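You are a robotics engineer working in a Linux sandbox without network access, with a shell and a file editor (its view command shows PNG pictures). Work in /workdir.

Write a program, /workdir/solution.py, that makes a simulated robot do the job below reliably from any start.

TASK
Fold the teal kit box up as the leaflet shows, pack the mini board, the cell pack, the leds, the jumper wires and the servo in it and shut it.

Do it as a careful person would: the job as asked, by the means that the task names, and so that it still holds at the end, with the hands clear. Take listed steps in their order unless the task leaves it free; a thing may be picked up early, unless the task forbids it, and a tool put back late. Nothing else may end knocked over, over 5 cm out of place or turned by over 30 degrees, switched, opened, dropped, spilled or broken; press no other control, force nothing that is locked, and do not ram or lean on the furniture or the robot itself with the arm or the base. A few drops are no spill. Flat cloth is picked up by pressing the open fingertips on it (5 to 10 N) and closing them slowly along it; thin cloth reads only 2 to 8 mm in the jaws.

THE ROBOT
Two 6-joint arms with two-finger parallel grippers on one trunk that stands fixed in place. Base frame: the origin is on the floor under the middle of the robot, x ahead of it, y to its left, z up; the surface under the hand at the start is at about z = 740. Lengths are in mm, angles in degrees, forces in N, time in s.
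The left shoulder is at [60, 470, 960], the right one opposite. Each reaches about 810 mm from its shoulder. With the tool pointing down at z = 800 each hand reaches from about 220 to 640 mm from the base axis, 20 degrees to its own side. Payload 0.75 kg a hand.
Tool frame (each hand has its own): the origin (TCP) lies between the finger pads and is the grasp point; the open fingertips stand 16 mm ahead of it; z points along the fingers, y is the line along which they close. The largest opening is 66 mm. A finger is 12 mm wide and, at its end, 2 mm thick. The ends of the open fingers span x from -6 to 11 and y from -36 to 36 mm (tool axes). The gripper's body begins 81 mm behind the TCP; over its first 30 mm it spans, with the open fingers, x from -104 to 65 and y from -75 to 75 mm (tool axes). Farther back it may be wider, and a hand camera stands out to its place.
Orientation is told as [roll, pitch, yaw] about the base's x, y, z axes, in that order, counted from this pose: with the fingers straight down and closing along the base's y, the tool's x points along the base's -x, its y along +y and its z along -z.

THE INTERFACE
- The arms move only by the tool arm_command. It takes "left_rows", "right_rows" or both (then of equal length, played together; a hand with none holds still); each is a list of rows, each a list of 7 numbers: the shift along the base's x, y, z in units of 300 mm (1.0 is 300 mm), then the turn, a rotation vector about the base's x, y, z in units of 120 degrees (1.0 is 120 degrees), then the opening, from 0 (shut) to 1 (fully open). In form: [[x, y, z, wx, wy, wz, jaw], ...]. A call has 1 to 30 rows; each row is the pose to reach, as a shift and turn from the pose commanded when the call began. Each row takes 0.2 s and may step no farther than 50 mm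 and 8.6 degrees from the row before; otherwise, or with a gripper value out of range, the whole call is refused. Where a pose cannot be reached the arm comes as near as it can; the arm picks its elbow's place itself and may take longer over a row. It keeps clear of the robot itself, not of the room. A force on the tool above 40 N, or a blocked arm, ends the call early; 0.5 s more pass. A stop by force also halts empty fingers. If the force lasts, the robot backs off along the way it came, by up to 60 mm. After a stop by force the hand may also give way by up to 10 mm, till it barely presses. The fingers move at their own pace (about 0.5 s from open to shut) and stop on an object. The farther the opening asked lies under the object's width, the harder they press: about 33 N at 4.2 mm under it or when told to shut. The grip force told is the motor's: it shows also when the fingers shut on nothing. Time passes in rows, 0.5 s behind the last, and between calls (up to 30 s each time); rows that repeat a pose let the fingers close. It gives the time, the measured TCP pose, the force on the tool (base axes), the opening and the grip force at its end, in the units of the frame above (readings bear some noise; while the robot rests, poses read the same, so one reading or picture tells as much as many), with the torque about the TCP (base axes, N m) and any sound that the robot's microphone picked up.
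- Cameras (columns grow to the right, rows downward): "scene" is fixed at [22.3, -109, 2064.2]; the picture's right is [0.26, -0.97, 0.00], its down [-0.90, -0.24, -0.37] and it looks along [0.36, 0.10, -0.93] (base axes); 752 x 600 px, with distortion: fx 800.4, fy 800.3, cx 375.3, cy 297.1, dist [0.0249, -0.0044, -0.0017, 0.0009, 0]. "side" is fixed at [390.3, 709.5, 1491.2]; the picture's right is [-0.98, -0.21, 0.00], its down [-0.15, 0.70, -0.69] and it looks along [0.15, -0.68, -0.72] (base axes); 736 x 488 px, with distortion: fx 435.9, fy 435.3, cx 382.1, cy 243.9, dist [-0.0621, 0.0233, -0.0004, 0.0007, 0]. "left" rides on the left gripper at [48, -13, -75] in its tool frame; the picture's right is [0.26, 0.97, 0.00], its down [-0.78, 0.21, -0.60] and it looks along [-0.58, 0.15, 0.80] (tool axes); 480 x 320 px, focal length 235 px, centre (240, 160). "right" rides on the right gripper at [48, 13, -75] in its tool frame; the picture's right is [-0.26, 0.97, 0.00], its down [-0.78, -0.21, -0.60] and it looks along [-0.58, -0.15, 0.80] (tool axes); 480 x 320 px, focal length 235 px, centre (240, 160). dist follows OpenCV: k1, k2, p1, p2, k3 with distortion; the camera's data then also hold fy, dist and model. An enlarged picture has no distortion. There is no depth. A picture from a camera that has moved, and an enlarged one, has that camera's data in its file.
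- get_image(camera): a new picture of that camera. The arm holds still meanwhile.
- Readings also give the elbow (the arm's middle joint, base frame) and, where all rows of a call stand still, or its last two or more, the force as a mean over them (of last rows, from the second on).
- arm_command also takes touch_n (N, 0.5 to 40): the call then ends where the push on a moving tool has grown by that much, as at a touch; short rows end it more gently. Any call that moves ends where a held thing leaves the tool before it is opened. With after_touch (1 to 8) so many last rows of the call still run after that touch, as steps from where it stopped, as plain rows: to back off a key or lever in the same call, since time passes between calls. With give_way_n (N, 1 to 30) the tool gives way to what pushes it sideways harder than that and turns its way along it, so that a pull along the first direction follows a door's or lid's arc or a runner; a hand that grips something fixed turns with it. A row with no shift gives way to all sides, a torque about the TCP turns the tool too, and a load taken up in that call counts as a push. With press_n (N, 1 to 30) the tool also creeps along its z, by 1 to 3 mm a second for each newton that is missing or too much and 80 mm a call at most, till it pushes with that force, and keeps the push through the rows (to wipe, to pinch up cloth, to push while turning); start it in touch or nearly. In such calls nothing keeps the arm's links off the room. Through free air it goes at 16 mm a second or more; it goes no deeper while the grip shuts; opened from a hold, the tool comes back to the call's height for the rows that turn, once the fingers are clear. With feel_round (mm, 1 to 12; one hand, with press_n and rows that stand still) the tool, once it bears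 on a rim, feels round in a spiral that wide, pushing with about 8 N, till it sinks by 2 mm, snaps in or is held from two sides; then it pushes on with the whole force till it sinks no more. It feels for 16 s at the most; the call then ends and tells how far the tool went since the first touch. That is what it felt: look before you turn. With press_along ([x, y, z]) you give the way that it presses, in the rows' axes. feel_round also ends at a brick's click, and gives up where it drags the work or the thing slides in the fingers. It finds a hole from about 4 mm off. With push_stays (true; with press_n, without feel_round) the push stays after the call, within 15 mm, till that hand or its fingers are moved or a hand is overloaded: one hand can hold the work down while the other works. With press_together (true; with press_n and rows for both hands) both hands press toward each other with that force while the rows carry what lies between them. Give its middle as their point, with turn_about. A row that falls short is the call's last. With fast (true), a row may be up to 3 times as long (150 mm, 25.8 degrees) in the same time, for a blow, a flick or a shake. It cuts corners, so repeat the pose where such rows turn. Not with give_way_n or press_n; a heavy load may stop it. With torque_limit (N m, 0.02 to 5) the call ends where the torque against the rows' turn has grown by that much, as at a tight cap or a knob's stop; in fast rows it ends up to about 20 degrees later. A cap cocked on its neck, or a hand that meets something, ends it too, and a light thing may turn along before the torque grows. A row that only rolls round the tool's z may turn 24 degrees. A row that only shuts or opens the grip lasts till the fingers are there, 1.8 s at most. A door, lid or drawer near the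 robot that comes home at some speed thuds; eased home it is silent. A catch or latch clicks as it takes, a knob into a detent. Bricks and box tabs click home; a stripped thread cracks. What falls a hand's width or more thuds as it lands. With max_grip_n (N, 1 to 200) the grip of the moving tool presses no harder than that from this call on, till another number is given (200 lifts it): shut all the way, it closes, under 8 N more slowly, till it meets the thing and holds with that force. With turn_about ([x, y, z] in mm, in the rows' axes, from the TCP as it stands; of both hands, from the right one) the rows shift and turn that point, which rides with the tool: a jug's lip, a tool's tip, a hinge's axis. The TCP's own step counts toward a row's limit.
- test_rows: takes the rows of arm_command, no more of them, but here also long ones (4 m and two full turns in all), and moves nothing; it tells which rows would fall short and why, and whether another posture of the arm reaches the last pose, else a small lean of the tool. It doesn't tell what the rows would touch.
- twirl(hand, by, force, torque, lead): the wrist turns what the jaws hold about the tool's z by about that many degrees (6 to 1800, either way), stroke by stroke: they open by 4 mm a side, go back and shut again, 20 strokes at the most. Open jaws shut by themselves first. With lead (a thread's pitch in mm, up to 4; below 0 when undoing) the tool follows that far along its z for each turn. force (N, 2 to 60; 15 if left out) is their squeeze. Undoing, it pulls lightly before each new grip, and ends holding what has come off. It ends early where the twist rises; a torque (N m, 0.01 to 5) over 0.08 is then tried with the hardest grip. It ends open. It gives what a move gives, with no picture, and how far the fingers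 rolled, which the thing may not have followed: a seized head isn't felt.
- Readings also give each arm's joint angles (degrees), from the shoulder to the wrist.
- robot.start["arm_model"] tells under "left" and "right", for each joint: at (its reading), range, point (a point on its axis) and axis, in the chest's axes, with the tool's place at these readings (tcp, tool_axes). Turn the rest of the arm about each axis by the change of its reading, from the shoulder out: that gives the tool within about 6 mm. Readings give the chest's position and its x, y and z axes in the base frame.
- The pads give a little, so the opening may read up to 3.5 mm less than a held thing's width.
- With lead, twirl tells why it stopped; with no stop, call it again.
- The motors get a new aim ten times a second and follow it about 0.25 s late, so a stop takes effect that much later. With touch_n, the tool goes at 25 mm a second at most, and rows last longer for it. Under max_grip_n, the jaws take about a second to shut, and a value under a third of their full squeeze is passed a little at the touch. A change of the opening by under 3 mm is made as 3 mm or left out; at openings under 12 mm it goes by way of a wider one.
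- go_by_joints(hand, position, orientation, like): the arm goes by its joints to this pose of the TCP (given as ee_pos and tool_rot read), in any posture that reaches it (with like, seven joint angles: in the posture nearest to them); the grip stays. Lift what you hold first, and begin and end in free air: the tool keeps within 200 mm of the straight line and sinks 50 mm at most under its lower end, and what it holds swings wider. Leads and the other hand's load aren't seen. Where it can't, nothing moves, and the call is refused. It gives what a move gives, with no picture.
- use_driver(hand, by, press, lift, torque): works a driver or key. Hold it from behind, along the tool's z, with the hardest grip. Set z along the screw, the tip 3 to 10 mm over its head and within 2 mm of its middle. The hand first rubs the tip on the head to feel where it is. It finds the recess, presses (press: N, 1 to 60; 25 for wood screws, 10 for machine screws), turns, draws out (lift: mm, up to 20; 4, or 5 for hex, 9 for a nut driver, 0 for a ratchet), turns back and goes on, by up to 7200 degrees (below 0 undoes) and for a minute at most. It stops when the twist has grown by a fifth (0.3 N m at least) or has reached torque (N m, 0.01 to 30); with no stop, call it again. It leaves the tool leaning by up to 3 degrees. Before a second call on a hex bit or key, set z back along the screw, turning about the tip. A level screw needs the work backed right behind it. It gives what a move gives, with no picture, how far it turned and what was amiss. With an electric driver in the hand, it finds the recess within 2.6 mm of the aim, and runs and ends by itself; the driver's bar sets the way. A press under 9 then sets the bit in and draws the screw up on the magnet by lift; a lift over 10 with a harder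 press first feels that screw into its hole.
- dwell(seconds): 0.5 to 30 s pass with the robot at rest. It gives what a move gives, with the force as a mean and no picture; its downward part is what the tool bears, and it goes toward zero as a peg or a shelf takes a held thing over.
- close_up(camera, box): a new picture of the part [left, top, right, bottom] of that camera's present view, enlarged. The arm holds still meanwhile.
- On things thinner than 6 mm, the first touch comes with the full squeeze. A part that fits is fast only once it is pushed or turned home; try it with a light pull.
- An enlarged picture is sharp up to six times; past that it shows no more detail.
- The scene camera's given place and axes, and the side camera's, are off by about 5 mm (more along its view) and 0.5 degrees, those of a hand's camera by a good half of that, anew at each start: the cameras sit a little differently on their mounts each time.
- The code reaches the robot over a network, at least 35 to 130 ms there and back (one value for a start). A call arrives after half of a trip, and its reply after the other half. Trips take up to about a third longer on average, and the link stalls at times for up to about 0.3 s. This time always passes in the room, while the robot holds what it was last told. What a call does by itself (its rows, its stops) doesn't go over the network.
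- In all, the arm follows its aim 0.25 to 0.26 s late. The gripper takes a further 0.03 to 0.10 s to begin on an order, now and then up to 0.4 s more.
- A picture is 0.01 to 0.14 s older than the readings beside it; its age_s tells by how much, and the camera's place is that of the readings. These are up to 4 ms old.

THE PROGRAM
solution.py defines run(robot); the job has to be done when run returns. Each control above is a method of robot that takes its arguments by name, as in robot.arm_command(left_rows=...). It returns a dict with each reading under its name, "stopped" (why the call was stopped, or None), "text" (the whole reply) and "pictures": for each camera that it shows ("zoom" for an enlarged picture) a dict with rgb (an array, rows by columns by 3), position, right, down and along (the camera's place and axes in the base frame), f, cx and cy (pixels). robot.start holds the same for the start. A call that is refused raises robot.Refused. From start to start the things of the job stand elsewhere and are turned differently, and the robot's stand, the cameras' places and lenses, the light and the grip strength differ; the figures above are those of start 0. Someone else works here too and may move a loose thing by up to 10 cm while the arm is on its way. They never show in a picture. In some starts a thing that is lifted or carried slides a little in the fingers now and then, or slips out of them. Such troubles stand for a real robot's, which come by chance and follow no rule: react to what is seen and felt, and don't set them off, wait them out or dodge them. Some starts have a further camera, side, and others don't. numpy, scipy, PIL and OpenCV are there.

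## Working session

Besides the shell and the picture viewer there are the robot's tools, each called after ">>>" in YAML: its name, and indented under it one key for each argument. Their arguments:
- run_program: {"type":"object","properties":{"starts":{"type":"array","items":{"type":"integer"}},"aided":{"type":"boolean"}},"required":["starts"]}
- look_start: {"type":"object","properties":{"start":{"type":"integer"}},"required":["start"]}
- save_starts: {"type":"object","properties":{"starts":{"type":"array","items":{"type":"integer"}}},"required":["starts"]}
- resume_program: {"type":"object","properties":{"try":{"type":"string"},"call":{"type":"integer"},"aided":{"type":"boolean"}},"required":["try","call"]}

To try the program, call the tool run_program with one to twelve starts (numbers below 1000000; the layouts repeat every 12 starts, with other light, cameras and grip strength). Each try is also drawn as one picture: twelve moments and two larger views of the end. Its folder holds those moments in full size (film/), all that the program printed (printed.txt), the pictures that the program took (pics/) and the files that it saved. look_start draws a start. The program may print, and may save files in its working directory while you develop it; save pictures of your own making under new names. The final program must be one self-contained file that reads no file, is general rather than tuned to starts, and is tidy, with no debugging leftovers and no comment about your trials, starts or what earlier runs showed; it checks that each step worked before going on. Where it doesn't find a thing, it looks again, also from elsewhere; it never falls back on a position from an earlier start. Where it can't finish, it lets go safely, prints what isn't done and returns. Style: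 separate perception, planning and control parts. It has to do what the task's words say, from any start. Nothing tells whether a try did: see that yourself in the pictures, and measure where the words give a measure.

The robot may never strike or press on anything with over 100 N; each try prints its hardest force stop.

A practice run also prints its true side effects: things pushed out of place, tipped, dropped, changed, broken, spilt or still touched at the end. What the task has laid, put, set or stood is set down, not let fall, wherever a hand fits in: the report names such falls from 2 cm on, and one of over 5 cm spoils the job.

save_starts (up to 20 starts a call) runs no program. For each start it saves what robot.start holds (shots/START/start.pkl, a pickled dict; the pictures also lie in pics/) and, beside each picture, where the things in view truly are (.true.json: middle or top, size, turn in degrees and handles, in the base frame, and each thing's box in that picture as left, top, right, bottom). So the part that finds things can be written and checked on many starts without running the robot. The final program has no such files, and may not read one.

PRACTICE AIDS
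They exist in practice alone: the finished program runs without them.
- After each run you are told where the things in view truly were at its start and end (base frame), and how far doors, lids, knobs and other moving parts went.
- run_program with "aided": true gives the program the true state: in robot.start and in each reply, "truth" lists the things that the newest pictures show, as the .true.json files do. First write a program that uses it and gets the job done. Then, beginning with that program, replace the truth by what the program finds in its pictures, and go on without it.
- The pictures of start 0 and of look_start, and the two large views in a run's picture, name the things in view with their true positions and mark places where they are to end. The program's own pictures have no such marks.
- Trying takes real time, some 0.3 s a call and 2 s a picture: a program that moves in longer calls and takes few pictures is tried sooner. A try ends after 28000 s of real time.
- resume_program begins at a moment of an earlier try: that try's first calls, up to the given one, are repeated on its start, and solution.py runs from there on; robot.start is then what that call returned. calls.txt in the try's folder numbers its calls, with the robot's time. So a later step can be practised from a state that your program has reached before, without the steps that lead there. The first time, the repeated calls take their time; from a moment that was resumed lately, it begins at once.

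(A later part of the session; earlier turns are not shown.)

```bash
cd /workdir; n=$(grep -n "== 490" runs/079_start372/log.txt | head -1 | cut -d: -f1); sed -n "$n,+16p" runs/079_start372/log.txt | cut -c1-170; grep -n "== " runs/079_start372/log.txt | tail -8; grep -n "" runs/079_start372/calls.txt | sed -n '470,560p' | grep "close_up" | cut -c1-100
```

```text
== 490 fold the back wall (sim 772 real 447)
  491 press:24 R -0,2,107 e -0,2,-3 F -4,-3,1 | 
  492 look [ 389.6 -139.2] -0.4 q0.78 err [ 3.8 -0.1  0.7] BW=6(-0) LID=29(3) TK=45(49)
  493 press:28 R -1,1,15 e -1,1,-1 F 1,1,2 | 
  494 press:29 R -1,2,5 e -1,2,1 F -1,-2,30 | box(404,-132,0 y-1 t0) 
  495 look [ 390.7 -137.6] -0.4 q0.78 err [ 3.  -0.5  0.8] BW=6(-0) LID=28(3) TK=45(49)
  496 fold_back_wall:376 L -3,337,74 e -3,0,-3 F -3,1,2 | 
  499 fold_back_wall:382 L -1,317,170 e -1,3,-2 F 5,-2,-2 | TK=50 
  501 clear_view:107 R -2,0,5 e -0,-0,0 F -3,-4,9 | 
  502 clear_view:107 R -4,1,167 e -1,0,-3 F 0,-0,-3 | 
504 look [ 391.3 -137.6] -0.5 q0.85 err [ 3.6 -0.5  0.6] BW=21(-0) LID=16(2) TK=45(50)
== 506 pack the mini board (sim 808 real 472)
  507 hover:34 R -45,-143,98 e -5,0,-5 F -1,-1,1 | 
  hand sees mini board [-0.3  2. ] -1 [72. 44. 17.]
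  509 carry:78 R -27,-142,33 e -1,0,-2 F -3,-2,2 | 
  510 carry:79 R -29,-143,3 e -2,-1,-2 F 1,1,2 | 
  511 carry:80 R -26,-142,5 e -1,-1,-2 F -3,-2,0 | 
389:== 479 move the box for the lid (sim 758 real 438)
398:== 490 fold the back wall (sim 772 real 447)
409:== 506 pack the mini board (sim 808 real 472)
427:== 526 pack the leds (sim 836 real 490)
445:== 546 pack the servo (sim 862 real 508)
463:== 566 pack the cell pack (sim 891 real 525)
481:== 586 pack the jumper wires (sim 918 real 540)
499:== 606 shut the lid (sim 947 real 555)
477:477 758.3 s close_up
479:479 759.8 s close_up
481:481 763.1 s close_up
488:488 772.6 s close_up
490:490 773.5 s close_up
492:492 777.3 s close_up
495:495 781.2 s close_up
504:504 807.6 s close_up
506:506 809.2 s close_up
514:514 823.0 s close_up
524:524 836.1 s close_up
526:526 837.0 s close_up
534:534 850.3 s close_up
544:544 862.3 s close_up
546:546 863.2 s close_up
554:554 878.6 s close_up
```

```bash
cd /workdir && wc -l src/* && grep -n "firm" src/*.py
```

```text
    10 src/0_head.txt
   214 src/a_base.py
   147 src/b_box.py
   488 src/c_see.py
   261 src/d_plan.py
   261 src/e_control.py
   453 src/f_fold.py
   128 src/g_pack.py
   226 src/h_job.py
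  2188 total
src/f_fold.py:134:    def fold_over(self, hand, hinge, inward, width, R, top, forces, firm=0):
src/f_fold.py:137:        It goes there with rising forces, and is then pressed until the hand feels at least the force firm.
src/f_fold.py:167:                if np.linalg.norm(arm.force) < firm:
```

```bash
cd /workdir && cat src/f_fold.py
```

```text
# ======================================================================== folding

PUSHES = ((9.5, 11), (8, 9.5))      # newtons on a flap's edge, in a first and in a second attempt


class Folder:
    """The hand movements that fold and shut the box. One hand holds it down while the other works."""

    def __init__(self, rig, eyes):
        self.rig, self.eyes = rig, eyes

    @property
    def box(self):
        return self.eyes.box

    def expect(self, folds):
        self.eyes.box = self.box.folded(folds)

    def press(self, hand, u, v, tilt, force, height, level=0.0, look=True):
        """Set the shut fingertips on the card and press. tilt: the lean toward u and v, and the closing azimuth."""
        arm = self.rig.arms[hand]
        (u, v, _), R = plan_press(arm, self.box, np.array([u, v, level]), tilt, height)
        self.rig.travel(hand, arm.nearest(self.box.at(u, v, height), R), R, 0, height)
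        if look:
            self.eyes.see_unmoved()
        spot = self.box.at(u, v, level + low_corner(R))
        self.rig.move(**{hand: Aim(spot + 14 * Z)})
        self.rig.move(speed=30, **{hand: [Aim(spot + 1.5 * Z), Aim(force=-force * Z)]})

    def hold(self, *where, **how):
        """Press the box down, and make sure that it has stayed in its place."""
        self.press(*where, **how)
        self.eyes.see_unmoved()

    def work(self, hand, aims, speed=90, weight=16):
        """Move one hand, while the other, which holds the box, takes up its push."""
        aims = [Aim(force=0).after(aim) if aim.force is None else aim for aim in aims]
        counter = [Aim(force=aim.force * [-0.7, -0.7, 0] - weight * Z) for aim in aims]
        self.rig.move(speed=speed, **{hand: aims, OTHER[hand]: counter})

    def profile(self, v, z, tilt, jaw, push=0.0, lift=0.0, finger=1, forward=0.0):
        """An aim in the box's middle plane, for the finger on the +v (1) or the -v (-1) side.

        The hand leans toward +v by tilt, and exerts push along +v and lift upward.
        """
        R = lean(self.box, forward, tilt, 90)
        return Aim(self.box.at(0, v, z) - finger * R[:, 1] * jaw / 2, R, jaw, self.box.dir(0, push, lift))

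    # ---------------------------------------------------------------- moving the box

    def touch(self, hand, path=()):
        """Press lightly on the hand's own end of the blank; gives the joints and the fingertips' true height."""
        box, arm = self.box, self.rig.arms[hand]
        if hand == "left":
            self.press(hand, 0, 200, (-6, 12, 90), 7, 100)
        else:       # in the middle of a flat panel, since a fingertip sticks in a crease
            tilt, bends = (-6, -18, 45), {-174: max(box["front wall"], box["wall top"]), -111: box["front wall"]}
            v = next((v for v, bend in bends.items() if bend < 12
                      and all(spares_platform(arm, f.at(0, v, 4), lean(f, *tilt)) for f in (box, *path))), 0)
            self.press(hand, 0, v, tilt, 7, 100)
        return arm.q.copy(), TABLE + CARD + low_corner(arm.R) + 0.5

    def drag(self, path):
        """Slide the blank through some frames under the fingertips of both hands."""
        rig = self.rig
        for hand in HANDS:
            self.touch(hand, path)
        self.eyes.see_unmoved()
        for frame in path + path[-1:] * 2:
            if self.box.is_near(frame, 4, 1.5):
                continue
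            goals = {h: frame.at(self.box.local(arm.tip)) for h, arm in rig.arms.items()}
            turned = frame.R @ self.box.R.T
            for arm in rig.arms.values():
                arm.adopt()
            rig.move(speed=60, **{h: [Aim(force=unit(goals[h] - arm.tip + 1e-6) * 4.5 - 7 * Z),
                                      arm.eased(goals[h], turned @ arm.R)] for h, arm in rig.arms.items()})
            for _ in range(2):
                short = {h: (goals[h] - arm.tip) * [1, 1, 0] for h, arm in rig.arms.items()}
                if max(map(np.linalg.norm, short.values())) > 2:
                    rig.move(speed=60, **{h: Aim(arm.aim.tip + 1.2 * short[h]) for h, arm in rig.arms.items()})
            self.eyes.box = self.box.put(frame)
            self.eyes.look()
        for arm in rig.arms.values():
            arm.adopt()
        rig.move(**{h: [Aim(force=0), Aim(arm.tip + 90 * Z)] for h, arm in rig.arms.items()})

    def tow(self, path):
        """Slide the finished tray through some frames by its front wall."""
        rig, arm = self.rig, self.rig.right
        grip = np.array([0, -78, 44])
        R = least_lean(arm, lambda a: lean(self.box, -a, 0, 90), [f.at(grip) for f in [self.box] + path], 6, 20)
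        rig.travel("right", self.box.at(grip) - 50 * R[:, 2], R, 40, 110)
        self.eyes.see_unmoved()
        start = self.box
        rig.move(speed=60, hold=3, right=[Aim(start.at(grip)), Aim(jaw=0, force=-Z)])
        rig.move(speed=60, hold=2, right=[Aim(f.at(grip), f.R @ start.R.T @ R) for f in path])
        self.eyes.box = start.put(path[-1])
        rig.move(hold=2, right=Aim(jaw=36, force=0))
        rig.back_off("right", 50)

    # ---------------------------------------------------------------- flaps

    def lift_edge(self, hand, edge, inward, width, R, push, peak, stiffness):
        """Raise a flap that lies flat: one fingertip pushes on its edge and takes it up by friction.

        The flap then keeps a slant, so that a finger gets under it. Gives whether the finger kept its hold.
        """
        rig, arm = self.rig, self.rig.arms[hand]
        to_middle = R[:, 1] * np.sign(R[:, 1] @ inward) * OPENING / 2 + low_corner(R) * Z
        outside, down = edge - 7 * inward + to_middle, Z
        rig.travel(hand, outside + 10 * Z, R, OPENING, 80)
        rig.move(speed=30, **{hand: Aim(outside - Z, force=-2 * Z)})
        if Plan.read(self.eyes.table.inside, edge) < 8 or (arm.tip - outside)[2] < -4:      # over the table's edge
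            down, level = 0 * Z, outside[2] - 3
            rig.move(speed=30, **{hand: Aim(outside - 3 * Z, force=0)})
        else:
            level = arm.tip[2] - 1.5
        rig.move(speed=30, **{hand: Aim(np.r_[outside[:2], level] + 7 * inward, force=5 * inward - down)})
        arm.adopt()
        rig.move(**{hand: Aim(force=push * inward - down), OTHER[hand]: Aim(force=-0.7 * push * inward - 18 * Z)})
        start, path = arm.tip, []
        for a in np.linspace(0, peak, 11)[1:]:
            along, normal = inward * cos(a) - Z * sin(a), inward * sin(a) + Z * cos(a)
            path.append(Aim(start + width * (inward - along), force=push * along + min(a, 20) * stiffness * normal))
        rig.move(**{hand: path})
        held = (arm.tip - arm.aim.tip) @ inward < 12 and (arm.tip - arm.aim.tip) @ along < 4.5
        height = max(20, 0.8 * (arm.tip - to_middle - edge)[2])
        rig.move(**{hand: [Aim(arm.aim.tip - 8 * inward, force=0), Aim(edge - 5 * inward + height * Z + to_middle)],
                    OTHER[hand]: Aim(force=-14 * Z)})
        return held

    def fold_over(self, hand, hinge, inward, width, R, top, forces, firm=0):
        """Take a slanting flap over to the angle top, far past upright, since it springs back by half.

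        It goes there with rising forces, and is then pressed until the hand feels at least the force firm.
        """
        rig, arm = self.rig, self.rig.arms[hand]
        y, lift = R[:, 1] * np.sign(R[:, 1] @ inward), low_corner(R) * Z

        def aim(a, force):
            inset, jaw = np.interp(a, [16, 90, 120], [13, 15, 10]), np.interp(a, [50, 100, 140], [66, 40, 30])
            if a <= 90:
                point = hinge - inward * (1.5 + width * cos(a)) + Z * (width * sin(a) - inset)
                push = inward + 0.3 * cos(a) * Z
            else:
                push = inward * sin(a) + Z * cos(a)
                point = hinge + (width - inset) * (Z * sin(a) - inward * cos(a)) - 1.5 * push
            return Aim(point + y * jaw / 2 + lift, jaw=jaw, force=force * push)

        def felt():
            p = arm.tip - y * arm.aim.jaw / 2 - lift - hinge
            return np.degrees(np.arctan2(p[2], -p @ inward) + np.arcsin(1.5 / np.hypot(p[2], p @ inward)))

        outside = hinge - inward * (width + 6) + y * OPENING / 2 + lift
        rig.move(**{hand: [Aim(outside + 28 * Z, R), Aim(outside), Aim(outside + 6 * inward, force=3 * inward)]})
        self.work(hand, [aim(a, max(3.5, 0.044 * a + 0.8)) for a in np.linspace(16, 138, 14)], 130, 14)
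        angle, before = 138, 0
        with contextlib.suppress(Trouble):      # a stop by force means that the flap lies on the card
            for force in forces:
                if felt() > top - 6 or top - 12 < felt() < before + 1 or np.linalg.norm(arm.force) > 33:
                    break
                angle, before = min(max(felt(), 128) + 10, top), felt()
                self.work(hand, [aim(angle, force)], 130, 14)
            for _ in range(4):
                if np.linalg.norm(arm.force) < firm:
                    angle += 3
                    self.work(hand, [aim(angle, np.linalg.norm(arm.aim.force) + 1.5)], 130, 14)
        self.work(hand, [aim(a, max(0, (a - 90) * 0.1)) for a in np.linspace(angle - 10, 80, 8)], 130, 14)
        rig.rise(hand, 85)

    def fold_wall(self, s, attempt):
        """Fold up a side wall: s is -1 for the near one and 1 for the far one."""
        hand, name = "left" if s > 0 else "right", f"{SIDE[s]} wall"
        arm, holder, outward = self.rig.arms[hand], OTHER[hand], 5 if s > 0 else 11

        def axes(more):
            return lambda a: lean(self.box, (outward + more) * s, a * s, ACROSS[hand])

        flat = self.box[name] < 25
        if flat:
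            self.hold(holder, -32 * s, 46 * s, (0, -32 * s, -90 * s), 18, 85)
            box = self.box
            R = least_lean(arm, axes(0), [box.at(124 * s, 58 * s, 0), box.at(112 * s, 58 * s, 35)])
            for push in PUSHES[attempt % 2]:
                if self.lift_edge(hand, box.at(149.5 * s, 58 * s, 0), box.dir(-s, 0, 0), 58, R, push, 40, 0.27):
                    break
            self.expect({name: 16, **{f"{SIDE[s]} {end} ear": 0 for end in END.values()}})
        self.hold(holder, -50 * s, -32 * s, (-6 * s, -22 * s, ACROSS[hand]), 16, 30 if flat else 85, look=not flat)
        box = self.box
        R = least_lean(arm, axes(2), [box.at(u * s, 45 * s, z) for u, z in ((124, 0), (124, 40), (40, 45))], 16)
        if not flat:
            self.rig.travel(hand, box.at(124 * s, 45 * s, 75), R, OPENING, 100)
        self.fold_over(hand, box.at(WALL_U * s, 45 * s, 1.5), box.dir(-s, 0, 0), 58, R, 163,
                       (11, 14, 17, 20, 23, 26), 30.5 + min(attempt, 3))
        self.expect({name: 87, **{f"{SIDE[s]} {end} ear": -38 for end in END.values()}})

    def fold_wing(self, s, attempt):
        """Fold up a wing of the lid with the left hand."""
        name, arm, outward = f"{SIDE[s]} wing", self.rig.left, 6 if s > 0 else 9

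        def axes(more):
            return lambda a: lean(self.box, (outward + more) * s, a, 180)

        self.hold("right", -45 * s, 206, (0, -35, 180 + 90 * s), 18, 85)
        box = self.box
        if box[name] < 25:
            R = least_lean(arm, axes(0), [box.at(112 * s, 218, 0), box.at(100 * s, 218, 35)])
            for push in PUSHES[attempt % 2]:
                if self.lift_edge("left", box.at(136.8 * s, 218, 0), box.dir(-s, 0, 0), FLAP_WIDTH, R, push, 44, 0.27):
                    break
        R = least_lean(arm, axes(2), [box.at(u * s, 218, z) for u, z in ((112, 0), (112, 40), (40, 45))], 16, 6)
        if box[name] >= 25:
            self.rig.travel("left", box.at(112 * s, 245, 65), R, OPENING, 100)
        self.fold_over("left", box.at(LID_U * s, 245, 1.5), box.dir(-s, 0, 0), FLAP_WIDTH, R,
                       175, (6, 7, 8, 10, 12, 15), 12.5 + min(attempt, 3))
        self.expect({name: 88})

    def fold_ear(self, s, f):
        """Turn an ear in: s tells the side, f the end (-1 front, 1 back)."""
        hand, name = "left" if f > 0 else "right", f"{SIDE[s]} {END[f]} ear"
        rig, arm = self.rig, self.rig.arms[hand]
        self.hold(OTHER[hand], 0, -40 * f, (0, -24 * f, ACROSS[hand]), 16, 100)
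        box, slant = self.box, cos(self.box[f"{SIDE[s]} wall"])
        extremes = ((110, 125, 10), (110, 125, 70), (20, 55, 10), (95, 40, 28), (90, 45, 70))
        R = least_lean(arm, lambda a: lean(box, 0, a * f, ACROSS[hand]),
                       [box.at(s * u, f * v, z) for u, v, z in extremes], 20)
        y = R[:, 1] * np.sign(R[:, 1] @ box.dir(s, 0, 0))

        def aim(a, radius, z, gap, jaw, finger, force=0.0):
            """The outer (1) or inner (-1) finger, a gap behind the ear that stands at the angle a."""
            along, normal = box.dir(-s * sin(a), f * cos(a), 0), box.dir(-s * cos(a), -f * sin(a), 0)
            point = box.at(s * (WALL_U + z * slant), f * EAR_V, z) + radius * along - gap * normal
            return Aim(point - finger * y * (jaw / 2 + 1), R, jaw, force * normal)

        above = aim(42, 42, 28, 16, OPENING, -1).tip - 42 * R[:, 2]
        if box[name] < 35:
            rig.travel(hand, aim(0, 34, 12, 52, OPENING, 1).tip, R, OPENING, 70)
            rig.move(speed=80, **{hand: [
                *(aim(a, 46, 12, np.interp(a, [0, 90], [0, 8]), np.interp(a, [60, 100], [66, 20]), 1, 2 + 0.012 * a)
                  for a in range(-30, 106, 15)),
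                *(aim(a, 46, 12, 10, 20, 1) for a in (90, 70, 50)),
                Aim(aim(50, 46, 12, 14, 20, 1).tip - 58 * R[:, 2]), Aim(above, jaw=OPENING)]})
        else:
            rig.travel(hand, above, R, OPENING, 80)
        rig.move(speed=80, **{hand: [Aim(above + 42 * R[:, 2])] + [aim(a, 42, 28, 9, OPENING, -1, 0.06 * (a - 56))
                                                                   for a in range(60, 121, 15)]})

        def beside_wall(gap, dv=0, dz=0):
            return box.at(s * (WALL_U + 28 * slant - gap), f * (EAR_V - 34 + dv), 28 + dz)

        rig.move(speed=40, hold=2, **{hand: [Aim(beside_wall(10), jaw=44, force=0), Aim(beside_wall(4), jaw=12)]})
        rig.move(speed=80, **{hand: [Aim(beside_wall(16), jaw=56), Aim(beside_wall(16, 20, 46)),
                                     Aim(beside_wall(12, 70, 50))]})
        self.expect({name: 88})

    # ---------------------------------------------------------------- the front wall

    def front(self, v, z, tilt, jaw, push=0.0, lift=0.0):
        """An aim for the right hand's outer finger at the front wall; the hand leans outward by tilt."""
        return self.profile(v, z, -tilt, jaw, push, lift, -1, -14 * np.clip(1 - tilt / 35, 0, 1))

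    def crease_wall_top(self, attempt):
        """Bend the inner wall up on the wall's top, while the front wall is held flat."""
        self.hold("left", 0, -103, (0, 38, 180), 16, 130)
        box = self.box
        for push in PUSHES[attempt % 2]:
            if self.lift_edge("right", box.at(0, -INNER_END, 0), box.dir(0, 1, 0), 60, lean(box, 0, -12, 90),
                              push - 0.5, 58, 0.2):
                break
        path = [(-222, 40, 35, 0), (-212, 4.5, 35, 0), (-196, 4.5, 35, 0, 3)]
        for a in range(15, 121, 15):
            draw = min(a / 15 - 1, 3)       # drawing the flap outward makes the lower of its two creases give
            path.append((-142 - 47 * cos(a) - 2 * sin(a), 4 + 47 * sin(a) - 2 * cos(a), 35, 0,
                         3 * sin(a) - draw * cos(a), 3 * cos(a) + draw * sin(a)))
        self.work("right", [self.front(*p) for p in path + [(-150, 70, 35, 0), (-195, 85, 45, 0)]], weight=20)
        self.rig.back_off("left", 70)
        self.expect({"wall top": 50})

    def square_walls(self, sides, attempt):
        """Nudge side walls upright, so that the inner wall goes down between them."""
        self.hold("left", 0, 42, (0, 24, 180), 16, 100)
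        box = self.box
        R = lean(box, -10, -20, 180)
        for s in sides:
            def beside(gap, dv=0, dz=0):
                return box.at(s * (WALL_U - OPENING / 2 + gap), -35 + dv, 44 + dz)

            wide = 14 + WALL_WIDTH * cos(box[f"{SIDE[s]} wall"])
            self.rig.travel("right", beside(wide, -10, 45), R, OPENING, 100)
            self.rig.move(right=Aim(beside(wide)))
            self.rig.move(speed=40, right=Aim(beside(-2), force=box.dir(-(2 + min(attempt, 2)) * s, 0, 0)))
            self.rig.move(right=[Aim(beside(14), force=0), Aim(beside(14, -10, 56))])
            self.expect({f"{SIDE[s]} wall": 88})

    def fold_front(self, attempt):
        """Raise the front wall, roll the inner wall over the ears, and press its tabs into their slots."""
        def on_wall(a, radius):
            return -WALL_V - radius * cos(a) - 2.5 * sin(a), 1.5 + radius * sin(a) - 2.5 * cos(a)

        def astride(inner, outer, *force):
            dv, dz = np.subtract(inner, outer)
            return self.front(*outer, np.degrees(np.arctan2(dz, dv)), np.hypot(dv, dz), *force)

        self.hold("left", 0, 42, (0, 24, 180), 16, 100)
        start = self.front(-205, 50, 55, 66)
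        self.rig.travel("right", start.tip, start.R, OPENING, 130)
        if self.box["front wall"] < 80:
            self.rig.clicks = 0
        if self.box["wall top"] + self.box["inner wall"] < 75:
            path = [(-185, 14, 55, 66), (-165, 6, 55, 66), (-138, 6, 55, 66, 3)]
            path += [(*on_wall(a, 57), 55, 66, 3, 2 * cos(a)) for a in (10, 20, 30)]
            path += [(*on_wall(a, 55), 94 - a, 66, 4 * sin(a), 2 * cos(a)) for a in (45, 60, 75, 88)]
            path += [(*on_wall(75, 57), 12, 66), (-112, 112, 12, 66), (-165, 125, 30, 30)]
            self.work("right", [self.front(*p) for p in path])
            self.expect({"front wall": 45, "wall top": 50})
            self.work("right", [astride((-150, 130), (-180, 105)), astride((-150, 90), (-180, 62)),
                                astride((-123, 87), (-160, 52), 2)])
            for step in (((-93, 93), (-133, 53), 2, -1), ((-69, 91), (-109, 51), 2, -1)):
                self.work("right", [astride(*step)])
        else:       # the inner wall is bent over already, so only the front wall is there to push on
            self.work("right", [self.front(-160, 18, 60, 66)]
                      + [self.front(*on_wall(a, 40), 58, 66, 3 * sin(a), 2 * cos(a)) for a in (25, 45, 60, 75)])
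        for step in (((-46, 83), (-84, 42), 4, -1), ((-38, 66), (-82, 40), 4, -3), ((-37, 52), (-82, 36), 3, -4),
                     ((-41, 38), (-82, 30), 2, -4), ((-52, 24), (-82, 22), 2, -3)):
            self.work("right", [astride(*step)])
        self.expect({"front wall": 90, "wall top": 90, "inner wall": 90})
        home = any(self.pinch_inner_wall(roll) for roll in (8, 8, 10, 12, 14))
        self.work("right", [self.front(-88, 22, 0, 24), self.front(-88, 85, 0, 24)])
        if not home:
            raise Trouble("the inner wall does not get to its slots")
        for u in (0, -45, 45):
            if self.rig.clicks < 2 or u == 0:
                self.press_wall_top(u, 16 + 3 * min(attempt, 2))

    def pinch_inner_wall(self, roll):
        """Pinch the inner wall against the front wall, rolling the hand to lift its tabs; whether it lies close."""
        for pinch in ([(-80, 21, 3 - roll, 26, 4)] * 2, [(-79, 21, 3 - roll, 12, 4), (-79, 21, 3 - roll, 7, 4)],
                      [(-79, 21, 0, 7, 6)], [(-79, 21, roll - 3, 7, 8)], [(-79, 21, roll, 7, 8)],
                      [(-81, 22, 3, 5, 4), (-81, 22, -2, 5, 4)], [(-86, 22, 0, 22), (-86, 19, 0, 22)],
                      [(-81, 19, 0, 6)] * 3):
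            self.work("right", [self.front(*p) for p in pinch])
        return self.rig.right.width < 10.5

    def press_wall_top(self, u, force):
        """Press the wall's top level, with the fingertips' ends across it."""
        over, top = self.box.at(u, -78, 85), self.box.at(u, -78, WALL_TOP)
        self.rig.move(speed=60, hold=2, right=[Aim(over, lean(self.box, -12, 0, 0), 0), Aim(top + 2 * Z),
                                               Aim(top, force=-force * Z)])
        self.rig.move(right=[Aim(force=0), Aim(over)])

    # ---------------------------------------------------------------- the lid

    def crease_tuck(self, attempt):
        self.hold("right", 0, 215, (0, -35, 270), 16, 90)
        box = self.box
        for push in PUSHES[attempt % 2]:
            if self.lift_edge("left", box.at(0, TUCK_V + FLAP_WIDTH, 0), box.dir(0, -1, 0), FLAP_WIDTH,
                              lean(box, 0, 12, 90), push, 50, 0.27):
                break
        path = [(362, 40, 35, 0), (352, 4.5, 35, 0), (337, 4.5, 35, 0, -3)]
        path += [(TUCK_V + 38 * cos(a) + 3.5 * sin(a), 1.5 + 38 * sin(a) - 2 * cos(a), 35, 0, -4 * sin(a), 4 * cos(a))
                 for a in range(15, 106, 15)]
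        self.work("left", [self.profile(*p) for p in path + [(315, 45, 35, 0), (360, 60, 45, 0)]])
        self.rig.back_off("right", 70)
        self.expect({"tuck": 50})

    def fold_back_wall(self):
        """Take the back wall upright by the lid; it then springs part of the way back."""
        def on_lid(a, radius):
            return WALL_V + radius * cos(a) + 2.5 * sin(a), 1.5 + radius * sin(a) - 2.5 * cos(a)

        self.hold("right", 0, 0, (0, -24, 0), 16, 110)
        start = self.profile(355, 50, 55, 66)
        self.rig.travel("left", start.tip, start.R, OPENING, 130)
        path = [(335, 9, 55, 66), (304, 9, 55, 66), *((*on_lid(a, 219), 55, 66, 0, 1) for a in (6, 12, 20, 32)),
                (*on_lid(18, 225), 55, 66), (310, 6.5, 55, 66), (275, 6.5, 55, 66),
                *((*on_lid(a, 192), 55, 66, -1, 1) for a in (10, 20, 30, 42, 55)),
                *((*on_lid(a, 197), 48, 66, -1) for a in (68, 80, 98)), (*on_lid(75, 197), 50, 66),
                *((*on_lid(a, radius), 55, 66) for a, radius in ((55, 195), (35, 200), (30, 290)))]
        self.work("left", [self.profile(*p) for p in path])
        self.expect({"back wall": 31, "lid": 0})

    def shut_lid(self):
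        """Bring the lid over with the left hand, guide the tuck in with the right, and press the lid home."""
        rig = self.rig

        def on_lid(back, lid, radius, gap=2.0):
            """A point (v, z) behind the lid, with the back wall and the lid at these folds."""
            a = back + lid
            return np.array([WALL_V + WALL_WIDTH * cos(back) + radius * cos(a) + gap * sin(a),
                             1.5 + WALL_WIDTH * sin(back) + radius * sin(a) - gap * cos(a)])

        def behind(point, tilt, *force):
            """The shut fingers at a point, leaning no more than keeps the gripper off the table."""
            steepest = np.degrees(np.arccos(max((22 - point[1]) / 116, -1))) - 39
            return self.profile(*point, min(tilt, steepest), 0, *force)

        def straddle(lid, weight):
            """One finger on the lid, the other behind the back wall, so that the box cannot slide away."""
            point = on_lid(90, lid, 55)
            return self.profile(*point, np.degrees(np.arccos((85 - point[0]) / 65)), 65, -1, -weight, -1)

        def at_tuck(lid, slope, radius, force):
            along, normal = np.array([-sin(slope), cos(slope)]), np.array([-cos(slope), -sin(slope)])
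            point = on_lid(90, lid, LID_LENGTH, 0) + radius * along - 2 * normal
            return Aim(self.box.at(0, *point), force=self.box.dir(0, *(force * normal)))

        def tuck_in(push):
            """Bend the tuck under and lower the lid. Gives whether it sank, and did not land on the front wall."""
            rig.move(speed=60, left=straddle(62, 3), right=self.profile(-135, 110, -20, 0))
            overbend = ((-130, 88, -18, 0), (-100, 82, -18, 0, 1), (-80, 74, -20, 0, 3), (-60, 72, -28, 0, 5),
                        (-42, 73, -40, 0, 6), (-42, 73, -40, 0, 6), (-70, 74, -40, 0), (-125, 82, -40, 0),
                        (-125, 120, -40, 0))
            rig.move(speed=70, right=[self.profile(*p) for p in overbend])      # so that it springs back less
            rig.move(speed=60, hold=1, right=[at_tuck(63, slope, 39, share * push)
                                              for slope, share in ((110, 0), (135, 0.15), (155, 0.6), (172, 1))])
            for lid, slope, radius in ((66, 176, 39), (70, 179, 37), (75, 179, 33)):
                rig.move(speed=40, left=straddle(lid, 3), right=at_tuck(lid, slope, radius, push))
            rig.move(right=[Aim(box.at(0, -100, 85), force=0), Aim(box.at(0, -110, 130))])
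            rig.move(speed=40, left=straddle(82, 4))
            return rig.left.tip[2] < rig.left.aim.tip[2] + 4

        self.hold("right", 0, -82, (0, -40, 0), 14, 110, level=WALL_TOP - 4)      # across the crease, not along it
        box = self.box
        back, lid = box["back wall"], box["lid"]
        if lid < 20:
            first = np.maximum(on_lid(back, lid, 125, 30), [0, 25])
            path = [behind(first + [85, 0], 70), behind(first, 70)]
            path += [behind(on_lid(a, lid, 130), np.interp(a, [40, 85], [70, 47]), -1)
                     for a in np.linspace(back, 90, 7)]
            path += [behind(on_lid(90, 5, 100, 3.5), 45, -1), behind(on_lid(90, 15, 70, 3.5), 45, -2),
                     self.profile(*on_lid(90, 35, 55), 42, 30, -3, -1, -1)]
        else:
            path = [behind(on_lid(back, lid, 30, 60), 45)]
            path += [behind(on_lid(a, min(lid, 45), 30), 45, -3) for a in np.linspace(back, 90, 4)]
        rig.travel("left", path[0].tip, path[0].R, 0, 220)
        rig.move(speed=90, left=path[1:] + [self.profile(*on_lid(90, 48, 55), 40, 64, -3, -3, -1)])
        self.expect({"back wall": 90, "lid": 48})
        rig.right.adopt()
        rig.move(right=[Aim(force=0), Aim(box.at(0, -105, 88)), Aim(box.at(0, -135, 135)),
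                        Aim(R=lean(box, 0, -40, 90))])
        try:
            if not any(tuck_in(push) for push in (5, 6.5, 8)):
                raise Trouble("the tuck does not go into the box")
            rig.move(right=[Aim(box.at(0, -55, 120)), Aim(box.at(0, -55, 85))])
            rig.move(speed=30, hold=1, left=straddle(90, 2), right=[Aim(box.at(0, -60, 63)), Aim(force=-8 * Z)])
        finally:        # a lid that springs open must not catch on the right hand
            rig.back_off("right", 40)
            rig.move(right=Aim(box.at(0, -165, 125)))
            rig.back_off("left", 70)
        self.expect({"back wall": 89, "lid": 92, "tuck": 87})
```

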